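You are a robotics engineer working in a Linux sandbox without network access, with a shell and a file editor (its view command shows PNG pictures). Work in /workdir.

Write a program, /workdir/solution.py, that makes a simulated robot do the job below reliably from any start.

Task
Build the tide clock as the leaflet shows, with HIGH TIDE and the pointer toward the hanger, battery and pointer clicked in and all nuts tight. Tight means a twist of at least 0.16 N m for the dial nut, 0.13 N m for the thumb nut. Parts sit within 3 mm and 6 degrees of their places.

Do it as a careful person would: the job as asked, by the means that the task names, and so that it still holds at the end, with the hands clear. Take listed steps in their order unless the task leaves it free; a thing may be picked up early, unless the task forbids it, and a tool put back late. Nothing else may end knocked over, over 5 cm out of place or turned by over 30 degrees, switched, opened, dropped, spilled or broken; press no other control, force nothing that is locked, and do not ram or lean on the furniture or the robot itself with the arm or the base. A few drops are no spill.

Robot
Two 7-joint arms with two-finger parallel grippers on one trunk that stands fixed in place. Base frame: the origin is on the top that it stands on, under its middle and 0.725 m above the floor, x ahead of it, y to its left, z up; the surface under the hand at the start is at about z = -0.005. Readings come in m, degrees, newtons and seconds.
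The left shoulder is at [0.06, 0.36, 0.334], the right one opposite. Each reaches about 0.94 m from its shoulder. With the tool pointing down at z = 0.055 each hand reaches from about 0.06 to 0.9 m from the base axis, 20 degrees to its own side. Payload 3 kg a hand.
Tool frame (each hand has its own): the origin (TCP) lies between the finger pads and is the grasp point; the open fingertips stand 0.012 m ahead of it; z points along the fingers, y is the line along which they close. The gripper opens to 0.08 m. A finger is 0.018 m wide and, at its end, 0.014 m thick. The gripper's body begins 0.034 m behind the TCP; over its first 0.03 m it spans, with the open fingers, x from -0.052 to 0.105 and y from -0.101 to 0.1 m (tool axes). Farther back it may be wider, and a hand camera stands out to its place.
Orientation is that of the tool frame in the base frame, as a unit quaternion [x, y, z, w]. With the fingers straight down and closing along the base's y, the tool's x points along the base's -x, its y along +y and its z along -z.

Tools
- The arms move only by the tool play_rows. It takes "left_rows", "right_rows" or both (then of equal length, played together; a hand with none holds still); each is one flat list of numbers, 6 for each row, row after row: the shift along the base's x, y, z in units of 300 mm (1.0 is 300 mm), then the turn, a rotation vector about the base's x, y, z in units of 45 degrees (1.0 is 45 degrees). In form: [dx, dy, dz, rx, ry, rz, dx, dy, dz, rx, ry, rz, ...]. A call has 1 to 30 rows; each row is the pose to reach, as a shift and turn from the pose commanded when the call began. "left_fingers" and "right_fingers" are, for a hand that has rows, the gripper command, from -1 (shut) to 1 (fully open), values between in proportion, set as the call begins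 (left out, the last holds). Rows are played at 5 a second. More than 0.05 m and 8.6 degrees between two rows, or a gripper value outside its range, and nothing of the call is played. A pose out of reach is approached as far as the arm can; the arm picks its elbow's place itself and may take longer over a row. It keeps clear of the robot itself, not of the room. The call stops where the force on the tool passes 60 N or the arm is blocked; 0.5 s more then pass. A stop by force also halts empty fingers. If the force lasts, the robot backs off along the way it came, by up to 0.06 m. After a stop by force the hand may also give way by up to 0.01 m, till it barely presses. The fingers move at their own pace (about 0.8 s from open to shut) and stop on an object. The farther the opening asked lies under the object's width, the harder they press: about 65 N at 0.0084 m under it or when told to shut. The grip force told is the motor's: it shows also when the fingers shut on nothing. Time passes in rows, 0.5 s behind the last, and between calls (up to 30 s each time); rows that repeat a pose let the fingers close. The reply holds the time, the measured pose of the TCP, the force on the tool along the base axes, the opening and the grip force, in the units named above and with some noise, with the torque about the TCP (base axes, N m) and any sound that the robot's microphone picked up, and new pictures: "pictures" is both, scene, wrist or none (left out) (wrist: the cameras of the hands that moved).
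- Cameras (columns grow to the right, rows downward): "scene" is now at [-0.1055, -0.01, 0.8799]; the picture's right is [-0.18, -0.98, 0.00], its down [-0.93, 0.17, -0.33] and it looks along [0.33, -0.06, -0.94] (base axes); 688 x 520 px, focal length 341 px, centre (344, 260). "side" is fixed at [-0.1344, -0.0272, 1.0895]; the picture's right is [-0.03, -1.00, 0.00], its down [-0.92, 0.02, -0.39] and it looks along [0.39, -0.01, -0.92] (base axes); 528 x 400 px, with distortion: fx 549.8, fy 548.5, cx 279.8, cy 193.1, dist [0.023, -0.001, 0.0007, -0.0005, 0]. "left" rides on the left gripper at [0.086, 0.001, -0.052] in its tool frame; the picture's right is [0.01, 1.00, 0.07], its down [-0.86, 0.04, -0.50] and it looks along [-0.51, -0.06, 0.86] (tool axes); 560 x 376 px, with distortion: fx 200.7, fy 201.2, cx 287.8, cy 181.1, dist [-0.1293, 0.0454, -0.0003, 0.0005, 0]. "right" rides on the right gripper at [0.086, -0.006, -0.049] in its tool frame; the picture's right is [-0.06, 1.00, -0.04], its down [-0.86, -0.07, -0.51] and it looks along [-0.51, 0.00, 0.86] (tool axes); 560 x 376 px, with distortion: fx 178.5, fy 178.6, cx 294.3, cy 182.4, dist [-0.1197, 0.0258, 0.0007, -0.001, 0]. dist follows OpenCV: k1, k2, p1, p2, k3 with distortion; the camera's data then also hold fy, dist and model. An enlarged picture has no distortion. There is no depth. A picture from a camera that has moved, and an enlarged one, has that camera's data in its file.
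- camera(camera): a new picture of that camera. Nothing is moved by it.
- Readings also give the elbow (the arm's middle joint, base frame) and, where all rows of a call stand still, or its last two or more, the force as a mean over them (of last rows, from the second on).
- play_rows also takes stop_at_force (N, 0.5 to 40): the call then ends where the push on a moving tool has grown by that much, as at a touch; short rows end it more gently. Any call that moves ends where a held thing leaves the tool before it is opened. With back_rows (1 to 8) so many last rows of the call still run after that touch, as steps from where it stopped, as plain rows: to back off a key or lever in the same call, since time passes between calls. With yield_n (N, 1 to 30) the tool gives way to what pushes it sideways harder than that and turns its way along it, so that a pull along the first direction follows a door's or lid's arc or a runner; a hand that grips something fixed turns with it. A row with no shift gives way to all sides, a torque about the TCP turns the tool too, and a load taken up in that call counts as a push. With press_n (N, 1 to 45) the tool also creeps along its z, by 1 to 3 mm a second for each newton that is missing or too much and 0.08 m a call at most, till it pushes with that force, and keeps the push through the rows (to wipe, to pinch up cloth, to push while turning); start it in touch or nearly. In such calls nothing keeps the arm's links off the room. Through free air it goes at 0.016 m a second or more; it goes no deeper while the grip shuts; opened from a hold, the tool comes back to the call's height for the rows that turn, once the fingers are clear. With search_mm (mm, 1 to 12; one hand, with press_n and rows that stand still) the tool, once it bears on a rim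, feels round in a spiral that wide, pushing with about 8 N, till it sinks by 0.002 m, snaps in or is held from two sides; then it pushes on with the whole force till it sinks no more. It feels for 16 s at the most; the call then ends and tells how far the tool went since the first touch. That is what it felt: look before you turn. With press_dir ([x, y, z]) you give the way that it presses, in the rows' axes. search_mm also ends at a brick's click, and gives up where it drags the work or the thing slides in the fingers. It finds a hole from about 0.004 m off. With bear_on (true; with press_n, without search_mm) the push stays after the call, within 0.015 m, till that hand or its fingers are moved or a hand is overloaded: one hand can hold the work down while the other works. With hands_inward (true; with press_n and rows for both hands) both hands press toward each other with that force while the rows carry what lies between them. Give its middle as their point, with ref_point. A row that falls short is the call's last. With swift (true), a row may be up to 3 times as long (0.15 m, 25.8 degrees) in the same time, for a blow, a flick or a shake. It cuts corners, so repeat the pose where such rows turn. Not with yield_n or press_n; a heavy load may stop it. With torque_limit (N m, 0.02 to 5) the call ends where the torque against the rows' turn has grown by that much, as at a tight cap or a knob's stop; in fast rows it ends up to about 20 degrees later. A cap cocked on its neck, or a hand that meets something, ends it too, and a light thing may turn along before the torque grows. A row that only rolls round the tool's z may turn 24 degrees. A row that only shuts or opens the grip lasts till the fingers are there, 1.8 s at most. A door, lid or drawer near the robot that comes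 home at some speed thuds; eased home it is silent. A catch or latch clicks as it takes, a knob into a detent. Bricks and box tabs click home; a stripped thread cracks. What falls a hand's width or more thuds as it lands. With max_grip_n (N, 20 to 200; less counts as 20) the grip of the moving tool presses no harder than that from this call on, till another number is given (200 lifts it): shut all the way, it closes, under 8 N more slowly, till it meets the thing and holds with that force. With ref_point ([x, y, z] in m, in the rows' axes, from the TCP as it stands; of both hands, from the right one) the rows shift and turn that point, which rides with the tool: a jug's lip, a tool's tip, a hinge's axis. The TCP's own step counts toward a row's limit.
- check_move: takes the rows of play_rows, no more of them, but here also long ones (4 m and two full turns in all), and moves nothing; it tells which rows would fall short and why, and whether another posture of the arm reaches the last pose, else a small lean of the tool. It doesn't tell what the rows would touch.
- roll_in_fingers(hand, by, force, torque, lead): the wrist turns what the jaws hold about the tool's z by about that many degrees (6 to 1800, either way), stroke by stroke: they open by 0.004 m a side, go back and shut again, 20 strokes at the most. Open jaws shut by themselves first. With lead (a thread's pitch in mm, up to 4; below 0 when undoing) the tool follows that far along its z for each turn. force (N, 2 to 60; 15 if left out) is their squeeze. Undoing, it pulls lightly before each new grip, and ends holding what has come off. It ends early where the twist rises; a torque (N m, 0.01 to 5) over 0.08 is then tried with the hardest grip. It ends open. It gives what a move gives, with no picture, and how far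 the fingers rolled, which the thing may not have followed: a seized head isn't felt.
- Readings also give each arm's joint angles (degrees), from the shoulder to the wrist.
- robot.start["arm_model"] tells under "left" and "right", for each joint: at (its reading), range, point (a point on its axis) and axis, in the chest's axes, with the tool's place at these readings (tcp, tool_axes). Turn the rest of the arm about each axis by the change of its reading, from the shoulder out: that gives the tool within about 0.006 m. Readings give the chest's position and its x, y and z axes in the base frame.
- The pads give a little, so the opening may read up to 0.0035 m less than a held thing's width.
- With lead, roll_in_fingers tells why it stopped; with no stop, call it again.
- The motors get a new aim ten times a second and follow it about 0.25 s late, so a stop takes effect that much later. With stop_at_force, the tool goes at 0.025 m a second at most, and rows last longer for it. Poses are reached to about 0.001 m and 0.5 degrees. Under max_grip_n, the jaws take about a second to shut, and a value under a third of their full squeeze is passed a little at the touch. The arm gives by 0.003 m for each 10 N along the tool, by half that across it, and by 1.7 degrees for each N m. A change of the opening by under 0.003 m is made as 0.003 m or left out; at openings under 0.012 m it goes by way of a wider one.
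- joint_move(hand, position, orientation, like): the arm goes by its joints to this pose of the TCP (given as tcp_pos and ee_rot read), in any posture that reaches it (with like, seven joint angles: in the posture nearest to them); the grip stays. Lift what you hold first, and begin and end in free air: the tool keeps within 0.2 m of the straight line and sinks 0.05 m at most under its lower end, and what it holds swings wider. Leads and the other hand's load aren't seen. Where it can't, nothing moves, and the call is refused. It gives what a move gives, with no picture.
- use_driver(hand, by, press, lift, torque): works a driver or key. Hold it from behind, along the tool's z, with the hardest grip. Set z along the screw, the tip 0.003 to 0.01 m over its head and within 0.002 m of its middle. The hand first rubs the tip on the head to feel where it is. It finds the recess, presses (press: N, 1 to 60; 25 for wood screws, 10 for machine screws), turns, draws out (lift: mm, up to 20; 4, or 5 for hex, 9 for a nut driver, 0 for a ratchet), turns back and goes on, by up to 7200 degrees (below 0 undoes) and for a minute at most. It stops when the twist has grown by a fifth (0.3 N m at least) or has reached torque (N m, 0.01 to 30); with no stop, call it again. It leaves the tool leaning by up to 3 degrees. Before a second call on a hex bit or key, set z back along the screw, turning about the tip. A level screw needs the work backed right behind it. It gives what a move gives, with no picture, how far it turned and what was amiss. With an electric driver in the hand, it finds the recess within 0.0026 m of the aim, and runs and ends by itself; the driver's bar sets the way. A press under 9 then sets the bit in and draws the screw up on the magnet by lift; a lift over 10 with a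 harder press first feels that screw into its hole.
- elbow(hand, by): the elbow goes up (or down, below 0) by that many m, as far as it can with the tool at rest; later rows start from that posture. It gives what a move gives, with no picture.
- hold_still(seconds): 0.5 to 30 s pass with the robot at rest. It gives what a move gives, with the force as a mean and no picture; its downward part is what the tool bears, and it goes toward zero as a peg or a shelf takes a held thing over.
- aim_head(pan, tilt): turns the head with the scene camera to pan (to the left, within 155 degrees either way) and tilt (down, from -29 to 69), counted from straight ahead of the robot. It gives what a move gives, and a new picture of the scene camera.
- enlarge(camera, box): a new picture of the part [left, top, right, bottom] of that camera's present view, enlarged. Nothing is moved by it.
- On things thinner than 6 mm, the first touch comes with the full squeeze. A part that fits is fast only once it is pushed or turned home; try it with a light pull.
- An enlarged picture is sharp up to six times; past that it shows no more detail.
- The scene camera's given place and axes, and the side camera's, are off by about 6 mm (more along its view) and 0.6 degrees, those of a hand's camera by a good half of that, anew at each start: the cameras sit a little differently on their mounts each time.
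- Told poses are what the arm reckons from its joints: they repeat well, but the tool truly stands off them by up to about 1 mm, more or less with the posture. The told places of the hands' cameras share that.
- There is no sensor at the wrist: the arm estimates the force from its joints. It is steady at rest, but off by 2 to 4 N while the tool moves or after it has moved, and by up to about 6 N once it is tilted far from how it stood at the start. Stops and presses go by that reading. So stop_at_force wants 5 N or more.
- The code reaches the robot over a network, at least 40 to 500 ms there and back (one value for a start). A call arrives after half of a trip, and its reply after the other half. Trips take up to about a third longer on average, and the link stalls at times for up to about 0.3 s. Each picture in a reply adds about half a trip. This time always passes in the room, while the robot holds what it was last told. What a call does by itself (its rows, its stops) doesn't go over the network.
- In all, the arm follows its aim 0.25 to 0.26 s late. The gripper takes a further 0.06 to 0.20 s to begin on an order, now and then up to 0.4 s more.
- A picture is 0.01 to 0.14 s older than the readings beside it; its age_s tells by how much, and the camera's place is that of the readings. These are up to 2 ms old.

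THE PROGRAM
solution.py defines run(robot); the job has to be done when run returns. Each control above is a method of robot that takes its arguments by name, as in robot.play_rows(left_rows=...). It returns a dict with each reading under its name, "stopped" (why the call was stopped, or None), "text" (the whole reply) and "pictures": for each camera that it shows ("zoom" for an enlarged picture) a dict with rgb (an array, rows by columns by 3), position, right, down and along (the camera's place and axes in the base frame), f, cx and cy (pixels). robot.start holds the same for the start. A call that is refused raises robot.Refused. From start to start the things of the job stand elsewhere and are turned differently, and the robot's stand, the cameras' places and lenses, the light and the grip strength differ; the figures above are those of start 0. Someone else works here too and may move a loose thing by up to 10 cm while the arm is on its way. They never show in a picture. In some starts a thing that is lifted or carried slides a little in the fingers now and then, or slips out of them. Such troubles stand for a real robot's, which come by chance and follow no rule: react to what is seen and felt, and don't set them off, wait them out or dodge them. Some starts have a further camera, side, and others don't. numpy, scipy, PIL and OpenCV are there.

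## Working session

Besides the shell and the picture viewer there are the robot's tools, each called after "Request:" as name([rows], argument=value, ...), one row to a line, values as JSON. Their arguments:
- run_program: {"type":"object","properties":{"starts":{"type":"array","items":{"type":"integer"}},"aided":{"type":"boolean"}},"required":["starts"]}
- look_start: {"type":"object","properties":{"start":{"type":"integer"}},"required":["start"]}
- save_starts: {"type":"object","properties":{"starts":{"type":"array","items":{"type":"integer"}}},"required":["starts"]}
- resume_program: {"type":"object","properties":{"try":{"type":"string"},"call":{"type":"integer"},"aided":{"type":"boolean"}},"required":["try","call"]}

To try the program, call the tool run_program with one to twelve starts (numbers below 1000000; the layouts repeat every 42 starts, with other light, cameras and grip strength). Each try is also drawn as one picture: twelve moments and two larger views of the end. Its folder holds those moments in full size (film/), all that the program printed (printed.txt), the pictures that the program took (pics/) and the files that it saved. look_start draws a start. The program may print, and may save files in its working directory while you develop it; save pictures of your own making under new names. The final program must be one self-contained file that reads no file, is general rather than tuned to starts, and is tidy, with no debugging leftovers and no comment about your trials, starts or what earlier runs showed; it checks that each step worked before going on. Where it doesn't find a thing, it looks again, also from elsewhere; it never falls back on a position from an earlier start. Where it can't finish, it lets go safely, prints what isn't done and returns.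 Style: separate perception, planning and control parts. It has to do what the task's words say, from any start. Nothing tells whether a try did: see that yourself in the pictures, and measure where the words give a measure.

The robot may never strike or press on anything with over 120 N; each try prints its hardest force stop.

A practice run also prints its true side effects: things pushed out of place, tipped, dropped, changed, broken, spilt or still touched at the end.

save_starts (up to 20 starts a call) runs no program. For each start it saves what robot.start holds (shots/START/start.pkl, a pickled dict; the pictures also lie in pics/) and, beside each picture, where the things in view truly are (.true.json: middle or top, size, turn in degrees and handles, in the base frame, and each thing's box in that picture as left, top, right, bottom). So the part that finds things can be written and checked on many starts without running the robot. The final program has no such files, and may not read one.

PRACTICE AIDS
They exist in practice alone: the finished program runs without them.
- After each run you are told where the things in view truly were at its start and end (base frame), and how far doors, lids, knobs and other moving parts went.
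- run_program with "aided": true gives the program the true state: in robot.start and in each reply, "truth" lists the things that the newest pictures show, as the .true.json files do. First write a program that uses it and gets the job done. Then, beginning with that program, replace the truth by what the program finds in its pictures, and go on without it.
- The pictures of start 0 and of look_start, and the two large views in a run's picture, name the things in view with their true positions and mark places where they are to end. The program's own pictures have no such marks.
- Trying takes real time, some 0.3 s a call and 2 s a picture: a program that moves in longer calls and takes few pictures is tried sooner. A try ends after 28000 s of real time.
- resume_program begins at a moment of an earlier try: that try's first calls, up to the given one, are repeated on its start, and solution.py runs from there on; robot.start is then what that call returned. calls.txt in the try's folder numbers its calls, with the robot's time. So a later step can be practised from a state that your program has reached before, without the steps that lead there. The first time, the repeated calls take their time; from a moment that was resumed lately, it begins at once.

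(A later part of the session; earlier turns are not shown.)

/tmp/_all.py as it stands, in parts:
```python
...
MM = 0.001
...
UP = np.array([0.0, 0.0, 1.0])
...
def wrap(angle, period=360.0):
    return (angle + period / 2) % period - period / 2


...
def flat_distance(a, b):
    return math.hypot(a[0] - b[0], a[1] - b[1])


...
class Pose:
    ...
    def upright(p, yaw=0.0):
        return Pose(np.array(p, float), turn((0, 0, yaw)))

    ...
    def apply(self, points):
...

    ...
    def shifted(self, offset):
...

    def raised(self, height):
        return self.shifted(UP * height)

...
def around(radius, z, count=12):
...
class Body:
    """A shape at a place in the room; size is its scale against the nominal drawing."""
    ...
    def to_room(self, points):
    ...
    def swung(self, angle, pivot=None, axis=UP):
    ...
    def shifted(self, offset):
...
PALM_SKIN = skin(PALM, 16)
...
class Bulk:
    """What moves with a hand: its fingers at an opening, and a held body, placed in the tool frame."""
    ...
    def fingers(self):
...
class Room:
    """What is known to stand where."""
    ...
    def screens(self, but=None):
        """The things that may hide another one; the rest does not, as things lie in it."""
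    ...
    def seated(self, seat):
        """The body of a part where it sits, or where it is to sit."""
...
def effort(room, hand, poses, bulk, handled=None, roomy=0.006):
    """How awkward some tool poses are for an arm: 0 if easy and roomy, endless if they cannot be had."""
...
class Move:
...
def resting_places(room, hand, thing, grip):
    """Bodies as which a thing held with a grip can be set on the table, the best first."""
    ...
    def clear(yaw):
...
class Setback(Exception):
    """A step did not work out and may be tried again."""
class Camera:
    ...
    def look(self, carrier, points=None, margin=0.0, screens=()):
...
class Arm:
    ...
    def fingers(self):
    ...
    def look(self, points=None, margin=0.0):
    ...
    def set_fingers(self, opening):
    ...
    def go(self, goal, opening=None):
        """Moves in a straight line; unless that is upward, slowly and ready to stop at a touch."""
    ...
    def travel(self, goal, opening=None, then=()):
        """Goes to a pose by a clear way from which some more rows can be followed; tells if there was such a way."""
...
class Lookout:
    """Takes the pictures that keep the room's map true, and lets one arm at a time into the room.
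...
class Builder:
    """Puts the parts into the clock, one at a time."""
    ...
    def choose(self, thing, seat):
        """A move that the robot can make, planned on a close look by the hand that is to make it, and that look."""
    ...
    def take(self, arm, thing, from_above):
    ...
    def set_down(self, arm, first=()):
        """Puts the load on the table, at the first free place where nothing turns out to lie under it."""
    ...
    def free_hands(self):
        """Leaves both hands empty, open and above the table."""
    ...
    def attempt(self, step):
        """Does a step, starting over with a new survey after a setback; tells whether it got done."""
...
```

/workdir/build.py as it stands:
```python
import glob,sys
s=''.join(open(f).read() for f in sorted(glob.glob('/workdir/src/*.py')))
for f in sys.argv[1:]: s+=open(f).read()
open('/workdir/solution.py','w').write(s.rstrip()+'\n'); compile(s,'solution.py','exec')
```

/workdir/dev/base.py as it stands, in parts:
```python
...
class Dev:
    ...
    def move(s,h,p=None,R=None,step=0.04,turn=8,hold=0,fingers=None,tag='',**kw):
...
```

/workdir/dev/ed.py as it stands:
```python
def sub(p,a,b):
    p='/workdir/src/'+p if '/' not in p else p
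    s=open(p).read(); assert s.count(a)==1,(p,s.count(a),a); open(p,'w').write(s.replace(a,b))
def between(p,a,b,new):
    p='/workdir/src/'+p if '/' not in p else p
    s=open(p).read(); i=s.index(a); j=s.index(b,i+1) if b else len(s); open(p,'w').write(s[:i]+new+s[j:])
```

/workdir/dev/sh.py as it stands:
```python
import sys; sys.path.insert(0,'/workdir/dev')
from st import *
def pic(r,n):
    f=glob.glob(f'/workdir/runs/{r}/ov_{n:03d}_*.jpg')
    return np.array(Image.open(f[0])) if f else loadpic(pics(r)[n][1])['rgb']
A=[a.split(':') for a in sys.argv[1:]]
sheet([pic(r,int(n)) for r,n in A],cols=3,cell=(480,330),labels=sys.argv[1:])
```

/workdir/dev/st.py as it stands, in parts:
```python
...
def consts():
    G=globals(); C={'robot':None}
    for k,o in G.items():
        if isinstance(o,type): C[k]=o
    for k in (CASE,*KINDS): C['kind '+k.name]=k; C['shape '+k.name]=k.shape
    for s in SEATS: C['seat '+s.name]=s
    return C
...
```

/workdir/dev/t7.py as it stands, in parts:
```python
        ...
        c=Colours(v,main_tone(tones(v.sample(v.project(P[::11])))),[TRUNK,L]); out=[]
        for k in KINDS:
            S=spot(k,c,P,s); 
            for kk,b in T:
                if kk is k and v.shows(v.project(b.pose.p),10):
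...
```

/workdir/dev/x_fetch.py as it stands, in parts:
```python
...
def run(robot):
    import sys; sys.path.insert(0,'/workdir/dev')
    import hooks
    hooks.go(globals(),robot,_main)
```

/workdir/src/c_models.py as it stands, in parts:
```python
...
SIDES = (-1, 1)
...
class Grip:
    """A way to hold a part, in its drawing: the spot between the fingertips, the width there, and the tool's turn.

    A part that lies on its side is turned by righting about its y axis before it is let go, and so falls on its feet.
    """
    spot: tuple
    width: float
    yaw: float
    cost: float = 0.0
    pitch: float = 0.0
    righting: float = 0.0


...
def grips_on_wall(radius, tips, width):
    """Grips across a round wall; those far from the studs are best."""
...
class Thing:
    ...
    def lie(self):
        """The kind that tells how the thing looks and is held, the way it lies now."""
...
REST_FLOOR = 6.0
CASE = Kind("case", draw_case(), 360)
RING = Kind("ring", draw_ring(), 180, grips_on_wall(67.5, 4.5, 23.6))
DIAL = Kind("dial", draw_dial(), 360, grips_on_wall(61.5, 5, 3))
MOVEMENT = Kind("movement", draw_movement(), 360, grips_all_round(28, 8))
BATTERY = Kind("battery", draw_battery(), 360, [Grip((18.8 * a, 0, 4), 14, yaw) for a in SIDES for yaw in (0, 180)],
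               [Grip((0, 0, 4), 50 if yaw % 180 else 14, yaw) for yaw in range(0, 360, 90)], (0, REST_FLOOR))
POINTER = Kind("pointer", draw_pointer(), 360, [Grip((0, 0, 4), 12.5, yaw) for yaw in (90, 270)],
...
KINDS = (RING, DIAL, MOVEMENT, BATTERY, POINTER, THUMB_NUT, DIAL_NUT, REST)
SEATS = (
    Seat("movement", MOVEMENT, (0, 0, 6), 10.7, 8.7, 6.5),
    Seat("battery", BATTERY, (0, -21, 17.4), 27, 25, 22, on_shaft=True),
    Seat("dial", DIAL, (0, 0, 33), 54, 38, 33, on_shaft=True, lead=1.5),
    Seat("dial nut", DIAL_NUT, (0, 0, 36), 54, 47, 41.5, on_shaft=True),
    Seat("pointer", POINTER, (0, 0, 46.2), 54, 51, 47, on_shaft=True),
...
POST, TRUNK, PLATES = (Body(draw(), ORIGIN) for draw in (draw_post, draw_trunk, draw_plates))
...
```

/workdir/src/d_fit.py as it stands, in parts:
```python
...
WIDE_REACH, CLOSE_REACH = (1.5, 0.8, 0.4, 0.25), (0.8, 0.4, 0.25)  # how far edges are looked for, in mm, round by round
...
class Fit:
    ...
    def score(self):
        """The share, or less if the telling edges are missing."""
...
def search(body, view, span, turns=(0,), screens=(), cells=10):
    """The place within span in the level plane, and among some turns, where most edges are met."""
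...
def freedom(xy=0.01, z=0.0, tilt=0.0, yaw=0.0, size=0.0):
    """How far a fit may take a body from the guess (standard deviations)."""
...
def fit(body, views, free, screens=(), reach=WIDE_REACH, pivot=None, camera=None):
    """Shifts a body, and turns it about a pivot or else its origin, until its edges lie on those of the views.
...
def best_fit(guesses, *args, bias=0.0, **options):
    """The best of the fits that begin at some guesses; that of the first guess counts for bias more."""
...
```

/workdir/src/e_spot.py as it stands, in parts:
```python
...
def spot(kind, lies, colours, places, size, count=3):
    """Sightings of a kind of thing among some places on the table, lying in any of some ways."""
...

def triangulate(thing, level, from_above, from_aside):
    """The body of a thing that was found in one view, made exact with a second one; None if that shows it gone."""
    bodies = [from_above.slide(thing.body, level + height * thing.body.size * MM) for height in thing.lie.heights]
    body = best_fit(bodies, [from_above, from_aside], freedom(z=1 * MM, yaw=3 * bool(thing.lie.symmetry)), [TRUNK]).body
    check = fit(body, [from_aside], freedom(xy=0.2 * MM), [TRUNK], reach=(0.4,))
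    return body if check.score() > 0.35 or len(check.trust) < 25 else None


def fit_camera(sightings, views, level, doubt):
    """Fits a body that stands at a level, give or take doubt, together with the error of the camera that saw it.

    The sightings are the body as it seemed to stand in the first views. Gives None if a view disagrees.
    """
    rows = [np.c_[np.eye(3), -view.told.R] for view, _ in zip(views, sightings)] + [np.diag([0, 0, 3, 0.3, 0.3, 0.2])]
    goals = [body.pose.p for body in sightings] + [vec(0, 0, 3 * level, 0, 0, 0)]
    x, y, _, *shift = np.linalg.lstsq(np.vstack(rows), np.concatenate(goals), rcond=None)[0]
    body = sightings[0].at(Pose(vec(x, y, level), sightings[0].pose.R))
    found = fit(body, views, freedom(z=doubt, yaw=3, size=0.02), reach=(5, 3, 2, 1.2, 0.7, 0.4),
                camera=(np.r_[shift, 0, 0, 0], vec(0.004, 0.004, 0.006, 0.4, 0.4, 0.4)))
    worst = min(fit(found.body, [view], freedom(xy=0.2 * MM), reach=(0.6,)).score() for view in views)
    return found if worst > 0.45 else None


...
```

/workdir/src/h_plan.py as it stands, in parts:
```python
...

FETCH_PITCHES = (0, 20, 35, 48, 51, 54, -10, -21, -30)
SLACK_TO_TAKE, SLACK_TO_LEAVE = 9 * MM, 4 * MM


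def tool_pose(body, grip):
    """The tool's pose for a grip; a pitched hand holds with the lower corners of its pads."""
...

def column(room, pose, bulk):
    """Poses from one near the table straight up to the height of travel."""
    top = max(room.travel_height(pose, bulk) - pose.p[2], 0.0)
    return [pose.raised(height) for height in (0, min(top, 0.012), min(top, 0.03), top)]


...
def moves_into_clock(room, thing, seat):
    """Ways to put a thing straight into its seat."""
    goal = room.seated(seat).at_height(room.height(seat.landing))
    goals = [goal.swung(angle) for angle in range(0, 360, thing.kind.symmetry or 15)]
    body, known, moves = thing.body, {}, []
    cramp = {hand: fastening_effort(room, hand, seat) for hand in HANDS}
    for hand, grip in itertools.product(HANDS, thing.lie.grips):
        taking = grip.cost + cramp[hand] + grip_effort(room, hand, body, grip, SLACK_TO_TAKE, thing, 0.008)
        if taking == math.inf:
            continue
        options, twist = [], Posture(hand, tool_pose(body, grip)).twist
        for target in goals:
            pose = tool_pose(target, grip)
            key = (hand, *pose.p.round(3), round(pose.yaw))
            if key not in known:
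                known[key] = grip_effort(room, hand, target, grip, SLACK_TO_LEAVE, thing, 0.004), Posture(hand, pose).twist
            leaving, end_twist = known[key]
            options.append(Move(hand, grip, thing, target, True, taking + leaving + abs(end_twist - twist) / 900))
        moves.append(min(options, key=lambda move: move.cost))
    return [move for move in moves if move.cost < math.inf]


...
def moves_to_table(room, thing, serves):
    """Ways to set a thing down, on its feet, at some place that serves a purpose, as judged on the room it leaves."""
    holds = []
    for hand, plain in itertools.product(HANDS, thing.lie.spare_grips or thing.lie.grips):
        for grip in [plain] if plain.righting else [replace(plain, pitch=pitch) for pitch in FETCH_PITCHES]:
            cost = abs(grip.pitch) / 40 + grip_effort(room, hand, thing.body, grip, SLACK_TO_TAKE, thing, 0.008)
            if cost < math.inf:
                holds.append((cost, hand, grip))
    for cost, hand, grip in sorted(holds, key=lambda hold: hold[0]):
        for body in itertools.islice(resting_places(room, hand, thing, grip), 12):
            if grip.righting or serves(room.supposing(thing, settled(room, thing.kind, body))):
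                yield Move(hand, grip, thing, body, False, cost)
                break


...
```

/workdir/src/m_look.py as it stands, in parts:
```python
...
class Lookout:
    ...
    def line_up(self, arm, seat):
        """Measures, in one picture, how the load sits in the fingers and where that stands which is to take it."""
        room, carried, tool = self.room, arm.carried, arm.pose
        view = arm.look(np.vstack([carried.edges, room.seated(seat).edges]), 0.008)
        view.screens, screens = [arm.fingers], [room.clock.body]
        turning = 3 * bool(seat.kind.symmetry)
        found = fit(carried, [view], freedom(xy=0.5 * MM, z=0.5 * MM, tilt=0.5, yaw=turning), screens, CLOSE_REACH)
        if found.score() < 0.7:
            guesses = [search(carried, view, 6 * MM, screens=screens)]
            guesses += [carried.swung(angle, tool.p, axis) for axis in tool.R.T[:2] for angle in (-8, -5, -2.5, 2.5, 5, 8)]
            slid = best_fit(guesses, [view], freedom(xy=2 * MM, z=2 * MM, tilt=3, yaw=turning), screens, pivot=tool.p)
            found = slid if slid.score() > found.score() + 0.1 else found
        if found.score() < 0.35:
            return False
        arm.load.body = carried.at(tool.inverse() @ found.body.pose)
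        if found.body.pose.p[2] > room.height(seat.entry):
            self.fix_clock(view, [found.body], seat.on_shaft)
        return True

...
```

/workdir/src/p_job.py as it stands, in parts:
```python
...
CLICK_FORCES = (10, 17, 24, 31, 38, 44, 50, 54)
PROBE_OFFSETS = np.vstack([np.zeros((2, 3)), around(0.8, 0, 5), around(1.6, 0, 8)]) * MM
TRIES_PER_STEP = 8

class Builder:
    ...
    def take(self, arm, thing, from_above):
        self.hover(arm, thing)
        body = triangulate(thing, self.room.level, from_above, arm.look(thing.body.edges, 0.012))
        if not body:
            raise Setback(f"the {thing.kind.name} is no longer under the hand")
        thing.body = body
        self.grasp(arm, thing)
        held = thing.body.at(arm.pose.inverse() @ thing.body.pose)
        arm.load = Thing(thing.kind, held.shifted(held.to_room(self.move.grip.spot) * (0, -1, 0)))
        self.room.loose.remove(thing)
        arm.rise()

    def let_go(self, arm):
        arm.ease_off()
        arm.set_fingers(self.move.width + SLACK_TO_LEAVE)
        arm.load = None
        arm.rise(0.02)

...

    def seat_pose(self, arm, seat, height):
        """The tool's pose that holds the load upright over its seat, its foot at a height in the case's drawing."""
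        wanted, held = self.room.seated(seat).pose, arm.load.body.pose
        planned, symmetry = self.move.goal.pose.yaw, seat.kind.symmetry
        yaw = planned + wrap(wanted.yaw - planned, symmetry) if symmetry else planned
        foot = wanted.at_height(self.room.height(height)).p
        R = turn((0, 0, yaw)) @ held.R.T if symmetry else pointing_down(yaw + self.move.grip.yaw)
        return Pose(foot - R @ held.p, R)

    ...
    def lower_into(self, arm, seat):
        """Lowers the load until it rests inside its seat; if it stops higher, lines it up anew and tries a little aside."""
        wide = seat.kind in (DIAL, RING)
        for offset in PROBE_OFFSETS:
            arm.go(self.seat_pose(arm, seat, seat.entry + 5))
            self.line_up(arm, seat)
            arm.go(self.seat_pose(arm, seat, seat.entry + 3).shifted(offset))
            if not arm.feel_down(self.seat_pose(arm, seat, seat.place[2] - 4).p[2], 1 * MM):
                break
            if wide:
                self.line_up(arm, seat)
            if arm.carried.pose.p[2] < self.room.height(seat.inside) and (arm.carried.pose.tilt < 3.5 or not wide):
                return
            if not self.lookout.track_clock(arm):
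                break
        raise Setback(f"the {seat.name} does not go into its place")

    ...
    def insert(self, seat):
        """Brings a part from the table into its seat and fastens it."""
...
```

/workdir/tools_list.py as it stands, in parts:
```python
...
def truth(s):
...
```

```bash
cd /workdir; cat > /tmp/e.py <<'EOF'
import sys; sys.path.insert(0,'/workdir/dev')
from ed import *
sub('e_spot.py','def triangulate(thing, level, from_above, from_aside):','def triangulate(thing, level, from_above, from_aside, screens):')
sub('e_spot.py','bool(thing.lie.symmetry)), [TRUNK]).body','bool(thing.lie.symmetry)), screens).body')
sub('e_spot.py','freedom(xy=0.2 * MM), [TRUNK], reach=(0.4,))','freedom(xy=0.2 * MM), screens, reach=(0.4,))')
sub('p_job.py','''        body = triangulate(thing, self.room.level, from_above, arm.look(thing.body.edges, 0.012))
''','''        from_aside = arm.look(thing.body.edges, 0.012)
        body = triangulate(thing, self.room.level, from_above, from_aside, [TRUNK, *self.room.screens(thing)])
''')
between('m_look.py','        found = fit(carried, [view], freedom(xy=0.5 * MM, z=0.5 * MM, tilt=0.5','        if found.score() < 0.35:','''        found = fit(carried, [view], freedom(xy=0.4 * MM, z=0.5 * MM, tilt=0.5, yaw=turning), screens, CLOSE_REACH, tool.p)
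        if found.score() < 0.7:
            guesses = [search(carried, view, 6 * MM, screens=screens), *slides(carried, tool)]
            slid = best_fit(guesses, [view], freedom(xy=1.5 * MM, z=2 * MM, tilt=3, yaw=turning), screens, pivot=tool.p)
            found = slid if slid.score() > found.score() + 0.1 else found
''')
sub('e_spot.py','def fit_camera(','''def slides(body, tool):
    """Bodies as which a held one may hang after it has slid or swung between the fingers."""
    across, closing = tool.R.T[:2]
    for drop, angle in itertools.product((0, 3, 6), (0, -3, 3, -7, 7, -11, 11)):
        yield body.swung(angle, tool.p, closing).shifted(-UP * drop * MM)
    for axis, angle in itertools.product((across, UP), (-2.5, 2.5, -5, 5, -8, 8)):
        yield body.swung(angle, tool.p, axis)


def fit_camera(''')
sub('c_models.py','grips_on_wall(67.5, 4.5, 23.6)','grips_on_wall(67.5, 4.5, 25.5)')
sub('c_models.py','grips_on_wall(61.5, 5, 3)','grips_on_wall(61.5, 5, 4)')
sub('c_models.py','''[Grip((18.8 * a, 0, 4), 14, yaw) for a in SIDES for yaw in (0, 180)],
               [Grip((0, 0, 4), 50 if yaw % 180 else 14, yaw) for yaw in range(0, 360, 90)], (0, REST_FLOOR))''','''[Grip((18.8 * a, 0, 4), 14, yaw, slack=4) for a in SIDES for yaw in (0, 180)],
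               [Grip((0, 0, 4), 50 if yaw % 180 else 14, yaw) for yaw in range(0, 360, 90)]
               + [Grip((17 * a, 0, 4), 14, yaw, cost=0.4) for a in SIDES for yaw in (0, 180)], (0, REST_FLOOR))''')
sub('c_models.py','''    A part that lies on its side is turned''','''    The fingers open by slack to leave the part.
    A part that lies on its side is turned''')
sub('c_models.py','''    cost: float = 0.0
    pitch''','''    cost: float = 0.0
    slack: float = 6.5
    pitch''')
sub('h_plan.py','''FETCH_PITCHES = (0, 20, 35, 48, 51, 54, -10, -21, -30)
SLACK_TO_TAKE, SLACK_TO_LEAVE = 9 * MM, 4 * MM
''','''FETCH_PITCHES = (0, 20, 35, 48, 51, 54, 57, -10, -21, -30)
SLACK_TO_TAKE = 9 * MM
''')
sub('h_plan.py','grip, SLACK_TO_LEAVE, thing','grip, grip.slack * MM, thing')
sub('p_job.py','self.move.width + SLACK_TO_LEAVE','self.move.width + self.move.grip.slack * MM')
sub('h_plan.py','def column(room','''def pitched(room, body, grip, pitch):
    """A grip with the hand pitched, taken a little higher if the gripper's body would otherwise meet the table."""
    grip = replace(grip, pitch=pitch)
    short = room.level + 2.7 * MM - tool_pose(body, grip).apply(PALM_SKIN)[:, 2].min()
    return replace(grip, spot=(*grip.spot[:2], grip.spot[2] + round(float(np.clip(short / (body.size * MM), 0, 3)), 1)))


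def column(room''')
sub('h_plan.py','''[replace(plain, pitch=pitch) for pitch in FETCH_PITCHES]:
            cost = abs(grip.pitch) / 40 +''','''[pitched(room, thing.body, plain, pitch) for pitch in FETCH_PITCHES]:
            cost = grip.cost + abs(grip.pitch) / 40 +''')
sub('p_job.py','''PROBE_OFFSETS = np.vstack([np.zeros((2, 3)), around(0.8, 0, 5), around(1.6, 0, 8)]) * MM
''','''PROBES = [(np.zeros(3), angle) for angle in (0, 0.6, -0.6)] + [(shift, 0) for shift in around(0.8, 0, 5) * MM]
PROBES += [(2 * shift, 2.5 * angle) for shift, angle in PROBES[1:]]
''')
sub('p_job.py','''def seat_pose(self, arm, seat, height):''','''def seat_pose(self, arm, seat, height, skew=0.0):''')
sub('p_job.py','''planned + wrap(wanted.yaw - planned, symmetry) if''','''planned + wrap(wanted.yaw - planned, symmetry) + skew if''')
sub('p_job.py','for offset in PROBE_OFFSETS:','for shift, skew in PROBES:')
sub('p_job.py','seat.entry + 3).shifted(offset))','seat.entry + 3, skew).shifted(shift))')
sub('/workdir/dev/st.py',"    for s in SEATS:","    for k in KINDS:\n        for i,l in enumerate(k.tipped): C['lie%d '%i+k.name]=l.shape\n    for s in SEATS:")
EOF
python /tmp/e.py; grep -n "SLACK_TO_LEAVE" src/*.py dev/x_*.py dev/tp.py dev/tq.py; cat dev/x_fetch.py; grep -n "def sees" -A16 src/d_fit.py; cd dev; python tp.py 0 10 13 21 26 32 39
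```

```text
TRIES_PER_STEP=2
def _main(robot):
    B=Builder(robot); room=B.room
    if not B.attempt(B.begin): return
    def fetch(seat):
        for _ in range(3):
            thing=B.lookout.find(seat.kind)
            m=next(B.candidates(thing,seat),None)
            if m and m.into_clock: room.loose.remove(thing); gone.append(thing); return
            B.move,view=B.choose(thing,seat); arm=B.arms[B.move.hand]
            if B.move.into_clock: continue
            B.take(arm,B.move.thing,view); B.set_down(arm,[B.move.goal]); print('fetched',B.move.thing.kind.name,B.move.grip.pitch)
            B.lookout.study(arm,room.loose[-1],arm.aim)
    gone=[]; Room.things=property(lambda s:[*filter(None,[s.clock]),*s.loose,*[t for t in gone if t.kind is THUMB_NUT or 1]])
    _g=Lookout.gather
    def gather(s,pictures):
        for c in pictures:
            for t in gone: c.hide(t.body)
        _g(s,pictures)
    Lookout.gather=gather
    def seated(s,seat): return Body(seat.kind.shape,Pose.upright(s.clock.body.to_room(seat.place),s.clock.body.pose.yaw),s.size)
    Room.seated=seated
    Lookout.missing=lambda s,kind:(2 if kind is THUMB_NUT else 1)-sum(t.kind is kind for t in room.loose+gone)
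    for seat in SEATS:
        if not B.attempt(lambda:fetch(seat)):
            print('FAILED',seat.name)
            if seat.kind is DIAL_NUT:
                arm=B.lookout.use('right'); disc=Body(SEARCH_DISC,Pose(vec(.14,-.44,room.level)),.5)
                for slant,a in ((0,0),(35,60),(35,-60),(35,150)):
                    L(B.lookout.hover_over(arm,disc,arm.aim.nudged(vec(0,0,0,0,0,a)),None,None,slant)); arm.look(disc.edges,0.005)
        B.tried.clear()
def run(robot):
    import sys; sys.path.insert(0,'/workdir/dev')
    import hooks
    hooks.go(globals(),robot,_main)
53:    def sees(self, points, bodies):
54-        """Which points lie in the picture and behind none of the bodies."""
55-        free = self.shows(self.project(points))
56-        for body in (*self.screens, *bodies):
57-            free &= ~body.shape.hides(body.to_drawing(points), body.to_drawing(self.pose.p))
58-        return free
59-
60-
61-def contrast(before, after):
62-    """Step between two colours against their brightness; a change of hue counts more than a shadow."""
63-    step = after - before
64-    grey = step.mean(axis=-1)
65-    tint = step - grey[..., None]
66-    return np.sqrt(grey ** 2 + 2.0 * (tint ** 2).sum(axis=-1)), (before + after).mean(axis=-1) / 2 + 30.0
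67-
68-
69-class Trace:
0 mo:-[l p54 1.4] ba:-[r p0 0.0] di:l1.1 nut:-[r p54 3.2] po:l0.1 ri:l1.2 fi:l1.1 se:-[r p48 1.2] 5s
10 mo:r0.6 ba:r1.1 di:r0.9 nut:l1.5 po:-[l p0 0.0] ri:l0.7 fi:-[r p57 2.7] se:l0.3 4s
13 mo:l0.1 ba:r1.4 di:r0.1 nut:-[r p54 1.4] po:l0.1 ri:l0.8 fi:r0.0 se:l0.0 3s
21 mo:-[l p48 1.2] ba:r1.6 di:r0.1 nut:r0.0 po:l0.1 ri:r0.9 fi:-[l p57 2.6] se:l0.0 4s
26 mo:l0.8 ba:-[r p0 0.0ring] di:r0.0 nut:r0.6 po:r1.3 ri:l1.0 fi:l0.0 se:r1.2 4s
32 mo:l0.2 ba:l1.1 di:l0.0 nut:-[r p48 1.2] po:r1.1 ri:r0.8 fi:-[r p35 0.9] se:l0.0 3s
39 mo:r2.1 ba:-[l p48 1.9] di:l0.2 nut:l0.0 po:r0.3 ri:l0.8 fi:-[l p-10 0.2] se:l0.2 3s
```

```bash
cd /workdir; cat > /tmp/p.py <<'EOF'
import sys,collections,math
sys.path.insert(0,'.')
from tools_list import truth
print(collections.Counter((t['name'],t.get('tilt')) for s in range(42) for t in truth(s) if 'batt' not in t['name']))
EOF
python /tmp/p.py; cat > dev/x_drop.py <<'EOF'
TRIES_PER_STEP=4
def _main(robot):
    B=Builder(robot); room=B.room; rng=np.random.default_rng(int(abs(robot.start['left_tcp_pos'][0])*1e4))
    if not B.attempt(B.begin): return
    def tilts(name): return [(t['tilt'],[round(v*1e3) for v in t['centre']]) for t in TR[max(TR)] if name in t['name']]
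    def get(seat):
        for _ in range(4):
            B.move,view=B.choose(B.lookout.find(seat.kind),seat); arm=B.arms[B.move.hand]
            L('TRUE',seat.kind.name,tilts(seat.kind.name))
            B.take(arm,B.move.thing,view)
            if B.move.into_clock: arm.look(); return print('got',seat.kind.name,tilts(seat.kind.name))
            B.set_down(arm,[B.move.goal]); print('moved',B.move.grip.righting)
        raise Setback('not taken')
    _find=Lookout.find; last=[None]
    def find(s,kind):
        t=_find(s,kind)
        return min((t for t in room.loose if t.kind is kind),key=lambda t:flat_distance(t.body.pose.p,last[0])) if last[0] is not None else t
    Lookout.find=find
    for seat in (SEATS[6],SEATS[3],SEATS[4]):
        last[0]=None
        for k in range(3):
            first=[k>0]
            def step():
                if first[0]: first[0]=False; raise Setback('dropped')
                get(seat)
            if not B.attempt(step): print('FAILED',seat.name); B.free_hands(); break
            B.tried.clear(); arm=B.arms[B.move.hand]
            if k==2: B.set_down(arm); break
            goal=next(resting_places(room,arm.hand,arm.load,B.move.grip)); last[0]=goal.pose.p
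            pose=tool_pose(goal,replace(B.move.grip,pitch=(55,rng.uniform(15,35))[k])).raised((0.04,0.08)[k])
            arm.travel(pose); arm.set_fingers(0.04); arm.load=None
def run(robot):
    import sys; sys.path.insert(0,'/workdir/dev')
    import hooks
    hooks.go(globals(),robot,_main)
EOF
python build.py dev/x_drop.py
```

```text
Counter({('thumb nut', 0): 83, ('wooden clock case', 0): 42, ('clock movement', 0): 42, ('tide dial', 0): 42, ('porthole ring', 0): 42, ('clock pointer', 0): 42, ('leaflet', 0): 42, ('dial nut', 0): 40})
```

Request:
run_program(starts=[44,47,48,49,53,54], aided=true)

```text
start 44: the program ran to its end; ended at 91 s after 60 calls; force stops 0; side effects: tc thumb0 is still touched; tide clock leaflet is still touched; picture: runs/040_start44/film.png
truly, at the start (base frame, m): wooden clock case middle [0.404, -0.071, 0.024], turned -134.0 degrees; clock movement middle [0.309, 0.097, 0.016], turned -59.0 degrees; tide dial middle [0.352, 0.239, -0.002], turned -94.0 degrees; porthole ring middle [0.431, -0.289, 0.001], turned 33.0 degrees; clock battery middle [0.165, 0.15, -0.001], turned -54.0 degrees; dial nut middle [0.309, -0.362, -0.004], turned -18.0 degrees; clock pointer middle [0.255, -0.187, -0.002], turned -139.0 degrees; thumb nut middle [0.249, 0.019, -0.002], turned -95.0 degrees; thumb nut middle [0.208, -0.102, -0.002], turned -155.0 degrees; leaflet middle [0.643, 0.037, 0.13], turned -82.0 degrees
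truly, at the end (base frame, m): wooden clock case middle [0.404, -0.071, 0.024], turned -134.0 degrees; clock movement middle [0.309, 0.097, 0.016], turned -59.0 degrees; tide dial middle [0.352, 0.239, -0.002], turned -94.0 degrees; porthole ring middle [0.431, -0.289, 0.001], turned 33.0 degrees; clock battery middle [0.165, 0.15, -0.001], turned -54.0 degrees; dial nut middle [0.309, -0.362, -0.004], turned -18.0 degrees; clock pointer middle [0.255, -0.187, -0.002], turned -139.0 degrees; thumb nut middle [0.465, 0.062, 0.071], turned 87.0 degrees; thumb nut middle [0.208, -0.102, -0.002], turned -155.0 degrees; leaflet middle [0.695, 0.04, 0.143], turned -82.0 degrees
[55] got thumb nut [(0, [249, 19, 76]), (0, [208, -102, -2])]
[60] "the {self.hand} hand did not get through: {stopped or 'out of reach'}")
<run_path>.Setback: the left hand did not get through: stopped in row 2 (left hand): the arm was blocked (hand on something outside); the commanded pose is now the measured one

start 47: the program ran to its end; ended at 333 s after 232 calls; force stops 0; side effects: none; picture: runs/040_start47/film.png
truly, at the start (base frame, m): wooden clock case middle [0.21, 0.044, 0.025], turned 71.0 degrees; clock movement middle [0.164, 0.17, 0.016], turned 72.0 degrees; tide dial middle [0.422, 0.26, -0.001], turned 159.0 degrees; porthole ring middle [0.406, -0.212, 0.002], turned 27.0 degrees; clock battery middle [0.462, -0.081, 0.0], turned 141.0 degrees; dial nut middle [0.21, -0.278, -0.003], turned 88.0 degrees; clock pointer middle [0.273, 0.315, 0.005], turned 2.0 degrees; thumb nut middle [0.401, 0.092, -0.001], turned -126.0 degrees; thumb nut middle [0.348, 0.014, -0.001], turned -13.0 degrees; leaflet middle [0.642, -0.022, 0.119], turned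 -91.0 degrees
truly, at the end (base frame, m): wooden clock case middle [0.21, 0.044, 0.025], turned 71.0 degrees; clock movement middle [0.164, 0.17, 0.016], turned 72.0 degrees; tide dial middle [0.422, 0.26, -0.001], turned 159.0 degrees; porthole ring middle [0.406, -0.212, 0.002], turned 27.0 degrees; clock battery middle [0.462, -0.081, 0.0], turned 141.0 degrees; dial nut middle [0.21, -0.278, -0.003], turned 88.0 degrees; clock pointer middle [0.273, 0.315, 0.005], turned 2.0 degrees; thumb nut middle [0.401, 0.092, -0.001], turned -126.0 degrees; thumb nut middle [0.405, 0.009, -0.001], turned 111.0 degrees; leaflet middle [0.642, -0.022, 0.119], turned -91.0 degrees
[51] Setback: the thumb nut is no longer under the hand
[83] got thumb nut [(0, [401, 92, -1]), (0, [338, -83, 76])]
[88] Setback: dropped
[120] got thumb nut [(0, [401, 92, -1]), (1, [393, -4, 76])]
[123] Setback: dropped
[198] moved -60
[222] got thumb nut [(0, [401, 92, -1]), (179, [414, 14, 75])]
[232] 0, slack=6.5, pitch=0.0, righting=0.0), Grip(spot=(0, 0, 28), width=8, yaw=345, cost=0.0, slack=6.5, pitch=0.0, righting=0.0)], spare_grips=[], heights=(0,), tipped=[]), place=(0, 0, 6), entry=10.7, inside=8.7, landing=6.5, on_shaft=False, lead=0.0)

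start 48: the program ran to its end; ended at 200 s after 149 calls; force stops 0; side effects: none; picture: runs/040_start48/film.png
truly, at the start (base frame, m): wooden clock case middle [0.363, 0.109, 0.025], turned -89.0 degrees; clock movement middle [0.217, 0.443, 0.016], turned -120.0 degrees; tide dial middle [0.462, 0.293, -0.002], turned 159.0 degrees; porthole ring middle [0.365, -0.148, 0.002], turned -168.0 degrees; clock battery middle [0.355, 0.302, -0.001], turned -74.0 degrees; dial nut middle [0.181, -0.193, -0.004], turned -162.0 degrees; clock pointer middle [0.221, -0.002, -0.001], turned 1.0 degrees; thumb nut middle [0.503, -0.013, -0.001], turned -8.0 degrees; thumb nut middle [0.48, 0.031, -0.001], turned 86.0 degrees; leaflet middle [0.667, 0.083, 0.128], turned -100.0 degrees
truly, at the end (base frame, m): wooden clock case middle [0.363, 0.109, 0.025], turned -89.0 degrees; clock movement middle [0.217, 0.443, 0.016], turned -120.0 degrees; tide dial middle [0.462, 0.293, -0.002], turned 159.0 degrees; porthole ring middle [0.364, -0.15, 0.002], turned -168.0 degrees; clock battery middle [0.355, 0.302, -0.001], turned -74.0 degrees; dial nut middle [0.181, -0.193, -0.004], turned -162.0 degrees; clock pointer middle [0.221, -0.002, -0.001], turned 1.0 degrees; thumb nut middle [0.418, -0.016, -0.001], turned -6.0 degrees; thumb nut middle [0.48, 0.031, -0.001], turned 86.0 degrees; leaflet middle [0.667, 0.083, 0.128], turned -100.0 degrees
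[60] got thumb nut [(0, [503, -12, 77]), (0, [480, 31, -1])]
[66] Setback: dropped
[103] got thumb nut [(0, [414, -35, 77]), (0, [480, 31, -1])]
[107] Setback: dropped
[141] got thumb nut [(180, [412, -66, 78]), (0, [480, 31, -1])]
[149] 0, slack=6.5, pitch=0.0, righting=0.0), Grip(spot=(0, 0, 28), width=8, yaw=345, cost=0.0, slack=6.5, pitch=0.0, righting=0.0)], spare_grips=[], heights=(0,), tipped=[]), place=(0, 0, 6), entry=10.7, inside=8.7, landing=6.5, on_shaft=False, lead=0.0)

start 49: the program ran to its end; ended at 191 s after 133 calls; force stops 0; side effects: none; picture: runs/040_start49/film.png
truly, at the start (base frame, m): wooden clock case middle [0.227, 0.098, 0.028], turned -17.0 degrees; clock movement middle [0.382, 0.119, 0.018], turned -26.0 degrees; tide dial middle [0.516, 0.277, -0.001], turned 101.0 degrees; porthole ring middle [0.413, -0.146, 0.002], turned -169.0 degrees; clock battery middle [0.349, 0.283, 0.0], turned -94.0 degrees; dial nut middle [0.424, 0.023, -0.003], turned 74.0 degrees; clock pointer middle [0.186, -0.186, -0.001], turned -29.0 degrees; thumb nut middle [0.379, -0.26, -0.001], turned -92.0 degrees; thumb nut middle [0.495, -0.002, -0.001], turned 161.0 degrees; leaflet middle [0.676, -0.004, 0.123], turned -100.0 degrees
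truly, at the end (base frame, m): 
[54] got thumb nut [(0, [379, -260, -1]), (0, [494, -2, 82])]
[59] Setback: dropped
[90] got thumb nut [(0, [379, -260, -1]), (0, [331, -8, 83])]
[95] Setback: dropped
[125] got thumb nut [(0, [379, -260, -1]), (180, [282, 0, 82])]
[133] 0, slack=6.5, pitch=0.0, righting=0.0), Grip(spot=(0, 0, 28), width=8, yaw=345, cost=0.0, slack=6.5, pitch=0.0, righting=0.0)], spare_grips=[], heights=(0,), tipped=[]), place=(0, 0, 6), entry=10.7, inside=8.7, landing=6.5, on_shaft=False, lead=0.0)

start 53: the program ran to its end; ended at 207 s after 136 calls; force stops 0; side effects: none; picture: runs/040_start53/film.png
truly, at the start (base frame, m): wooden clock case middle [0.377, -0.006, 0.026], turned 91.0 degrees; clock movement middle [0.181, 0.13, 0.016], turned 58.0 degrees; tide dial middle [0.391, -0.227, -0.003], turned 88.0 degrees; porthole ring middle [0.492, 0.249, 0.001], turned 8.0 degrees; clock battery middle [0.256, -0.221, -0.002], turned -36.0 degrees; dial nut middle [0.36, -0.505, -0.005], turned 30.0 degrees; clock pointer middle [0.347, 0.177, -0.003], turned -174.0 degrees; thumb nut middle [0.265, -0.391, -0.003], turned 23.0 degrees; thumb nut middle [0.531, -0.356, -0.003], turned -68.0 degrees; leaflet middle [0.65, -0.086, 0.128], turned -91.0 degrees
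truly, at the end (base frame, m): wooden clock case middle [0.377, -0.006, 0.026], turned 91.0 degrees; clock movement middle [0.181, 0.13, 0.016], turned 58.0 degrees; tide dial middle [0.391, -0.227, -0.003], turned 88.0 degrees; porthole ring middle [0.492, 0.249, 0.001], turned 8.0 degrees; clock battery middle [0.256, -0.221, -0.002], turned -36.0 degrees; dial nut middle [0.36, -0.505, -0.005], turned 30.0 degrees; clock pointer middle [0.347, 0.177, -0.003], turned -174.0 degrees; thumb nut middle [0.236, -0.054, -0.003], turned -75.0 degrees; thumb nut middle [0.531, -0.356, -0.003], turned -68.0 degrees; leaflet middle [0.65, -0.086, 0.128], turned -91.0 degrees
[55] got thumb nut [(0, [265, -391, 80]), (0, [531, -356, -3])]
[60] Setback: dropped
[96] got thumb nut [(0, [271, -67, 81]), (0, [531, -356, -3])]
[101] Setback: dropped
[134] got thumb nut [(180, [232, -50, 82]), (0, [531, -356, -3])]
[136]     raise Setback(f"the {self.hand} hand did not get through: {stopped or 'out of reach'}")
<run_path>.Setback: the left hand did not get through: stopped in row 3 (left hand): the held thing left the tool; the commanded pose is now the measured one

start 54: the program ran to its end; ended at 392 s after 213 calls; force stops 0; side effects: none; picture: runs/040_start54/film.png
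truly, at the start (base frame, m): wooden clock case middle [0.401, 0.068, 0.027], turned -123.0 degrees; clock movement middle [0.207, -0.089, 0.018], turned 54.0 degrees; tide dial middle [0.448, -0.334, 0.0], turned -164.0 degrees; porthole ring middle [0.415, 0.32, 0.003], turned 178.0 degrees; clock battery middle [0.201, 0.198, 0.001], turned -103.0 degrees; dial nut middle [0.182, -0.223, -0.002], turned 108.0 degrees; clock pointer middle [0.263, -0.399, 0.0], turned -147.0 degrees; thumb nut middle [0.457, -0.148, 0.0], turned -17.0 degrees; thumb nut middle [0.276, -0.257, 0.0], turned 126.0 degrees; leaflet middle [0.646, 0.01, 0.134], turned -90.0 degrees
truly, at the end (base frame, m): wooden clock case middle [0.401, 0.068, 0.027], turned -123.0 degrees; clock movement middle [0.207, -0.089, 0.018], turned 54.0 degrees; tide dial middle [0.448, -0.334, 0.0], turned -164.0 degrees; porthole ring middle [0.415, 0.32, 0.003], turned 178.0 degrees; clock battery middle [0.201, 0.198, 0.001], turned -103.0 degrees; dial nut middle [0.182, -0.223, -0.002], turned 108.0 degrees; clock pointer middle [0.263, -0.399, 0.0], turned -147.0 degrees; thumb nut middle [0.457, -0.148, 0.0], turned -17.0 degrees; thumb nut middle [0.448, -0.049, 0.0], turned -142.0 degrees; leaflet middle [0.646, 0.01, 0.134], turned -90.0 degrees
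[50] Setback: the thumb nut is no longer under the hand
[92] moved 0.0
[109] got thumb nut [(0, [457, -148, 0]), (0, [446, -48, 78])]
[113] Setback: dropped
[145] got thumb nut [(0, [457, -148, 0]), (0, [432, -34, 79])]
[148] Setback: dropped
[187] moved -60
[204] got thumb nut [(0, [457, -148, 0]), (180, [443, -55, 79])]
[213] 0, slack=6.5, pitch=0.0, righting=0.0), Grip(spot=(0, 0, 28), width=8, yaw=345, cost=0.0, slack=6.5, pitch=0.0, righting=0.0)], spare_grips=[], heights=(0,), tipped=[]), place=(0, 0, 6), entry=10.7, inside=8.7, landing=6.5, on_shaft=False, lead=0.0)
```

```bash
cd /workdir; cat > /tmp/e.py <<'EOF'
import sys; sys.path.insert(0,'/workdir/dev')
from ed import *
f='/workdir/dev/x_drop.py'
sub(f,"    for seat in (SEATS[6],SEATS[3],SEATS[4]):","""    def seated(s,seat): return Body(seat.kind.shape,Pose.upright(s.clock.body.to_room(seat.place),s.clock.body.pose.yaw),s.size)
    Room.seated=seated
    for seat in (SEATS[3],SEATS[4]):""")
between(f,"            goal=next(resting","def run(","""            for goal in resting_places(room,arm.hand,arm.load,B.move.grip):
                pose=tool_pose(goal,replace(B.move.grip,pitch=(rng.uniform(35,55),rng.uniform(10,35))[k])).raised((0.06,0.08)[k])
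                if effort(room,arm.hand,[pose,pose.raised(.05)],Bulk(.04),roomy=.03)<1:
                    try:
                        if arm.travel(pose): break
                    except Setback: break
            last[0]=goal.pose.p; arm.set_fingers(0.04); arm.load=None
""")
sub(f,"if k==2: B.set_down(arm); break","if k==2: B.attempt(B.free_hands); break")
sub(f,"print('moved',B.move.grip.righting)","print('moved',B.move.grip.righting,t0)")
sub(f,"            L('TRUE',seat.kind.name,tilts(seat.kind.name))","            t0=tilts(seat.kind.name); L('TRUE',seat.kind.name,t0)")
EOF
python /tmp/e.py; python build.py dev/x_drop.py; ./lg 040_start47 123 222 | grep -v "seen [cdrmbp]"; python dev/sh.py $(grep -h "triangulate" runs/040_start48/log.txt | awk '{print "040_start48:"$1}' | uniq) $(grep -h "triangulate" runs/040_start54/log.txt | awk '{print "040_start54:"$1}' | uniq | tail -3)
```

```text
123  169 PRINT Setback: dropped
123  169 >> free_hands  real224
126  172 >> survey  real226
137  177   seen thumb nut [401.1 90.5 -6.6] yaw0.0 sc0.90 ERR[0.1 -1.5 0.4]
137  177   seen thumb nut [409.5 -15.5 -6.6] yaw0.0 sc0.65 ERR[0.5 1.5 4.4] truetilt90
137  177 >> choose thumb nut first thumb nut  real254
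139  177 >> study  thumb nut    real263
144  200   find_again True thumb nut* [407.8 -17.1 -6.6] yaw99.6 sc0.90 ERR[-1.2 -0.1 4.4] truetilt90
151  209 >> calibrate   real278
151  209 >> study  case     real278
154  212   find_again True case [228.0 38.9 0.0] yaw70.9 sc0.82 ERR[-0.9 1.4 7.0] y-0.1
154  212 >> study  case     real285
157  219   find_again True case [226.7 36.2 -6.6] yaw70.5 sc0.59 ERR[-2.2 -1.3 0.4] y-0.5
157  219 >> study  case     real294
160  226   find_again True case [229.6 37.3 0.0] yaw70.8 sc0.90 ERR[0.6 -0.1 7.0] y-0.2
160  226 >> study  case     real301
163  231   find_again True case [228.3 37.6 -6.6] yaw70.7 sc0.58 ERR[-0.6 0.2 0.4] y-0.3
171  249   calib left [0.4 -3.3 4.8] [-0.1  -0.37  0.19] size0.9538 level-6.8 ['0.90', '0.92', '0.88', '0.84', '0.92', '0.90', '0.92', '0.88'] ERR[-0.1 0.7 0.2] y-0.4
173  249 >> study  thumb nut    real323
177  253   find_again True thumb nut* [409.7 -16.6 -6.8] yaw100.0 sc0.89 ERR[0.7 0.4 4.2] truetilt90
180  255   move left table [8.8 0.  1.5] 0 pitch -10 cost0.25
180  255 TRUE thumb nut [(0, [401, 92, -1]), (90, [409, -17, 2])]
180  255 >> take  thumb nut   real329
184  259   triangulate thumb nut* [409.0 -16.7 -6.9] yaw99.9 d [-0.7 -0.1 -0.1] sc0.56 n173 ERR[-0.0 0.3 4.1] truetilt90
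184  259   triangulate thumb nut* [409.0 -16.7 -6.9] yaw99.9 d [0.0 0.0 0.0] sc0.60 n86 ERR[-0.0 0.3 4.1] truetilt90
188  265 >> set_down    real338
198  284 PRINT moved -60
198  284 >> choose thumb nut first thumb nut  real360
206  295 >> study  thumb nut    real369
210  300   find_again True thumb nut [415.5 13.8 -6.8] yaw0.0 sc0.84 ERR[0.5 -0.2 0.2] truetilt180
212  300   move right clock [0 0 6] 15 pitch 0.0 cost0.01
212  300 TRUE thumb nut [(0, [401, 92, -1]), (180, [415, 14, -1])]
212  300 >> take  thumb nut   real374
217  309   triangulate thumb nut [415.6 13.6 -6.7] yaw0.0 d [0.0 -0.2 0.1] sc0.59 n173 ERR[0.6 -0.4 0.3] truetilt180
217  309   triangulate thumb nut [415.6 13.5 -6.7] yaw0.0 d [0.0 -0.1 0.0] sc0.80 n90 ERR[0.6 -0.5 0.3] truetilt180
222  315 PRINT got thumb nut [(0, [401, 92, -1]), (179, [414, 14, 75])]
222  315 >> set_down   real387
```

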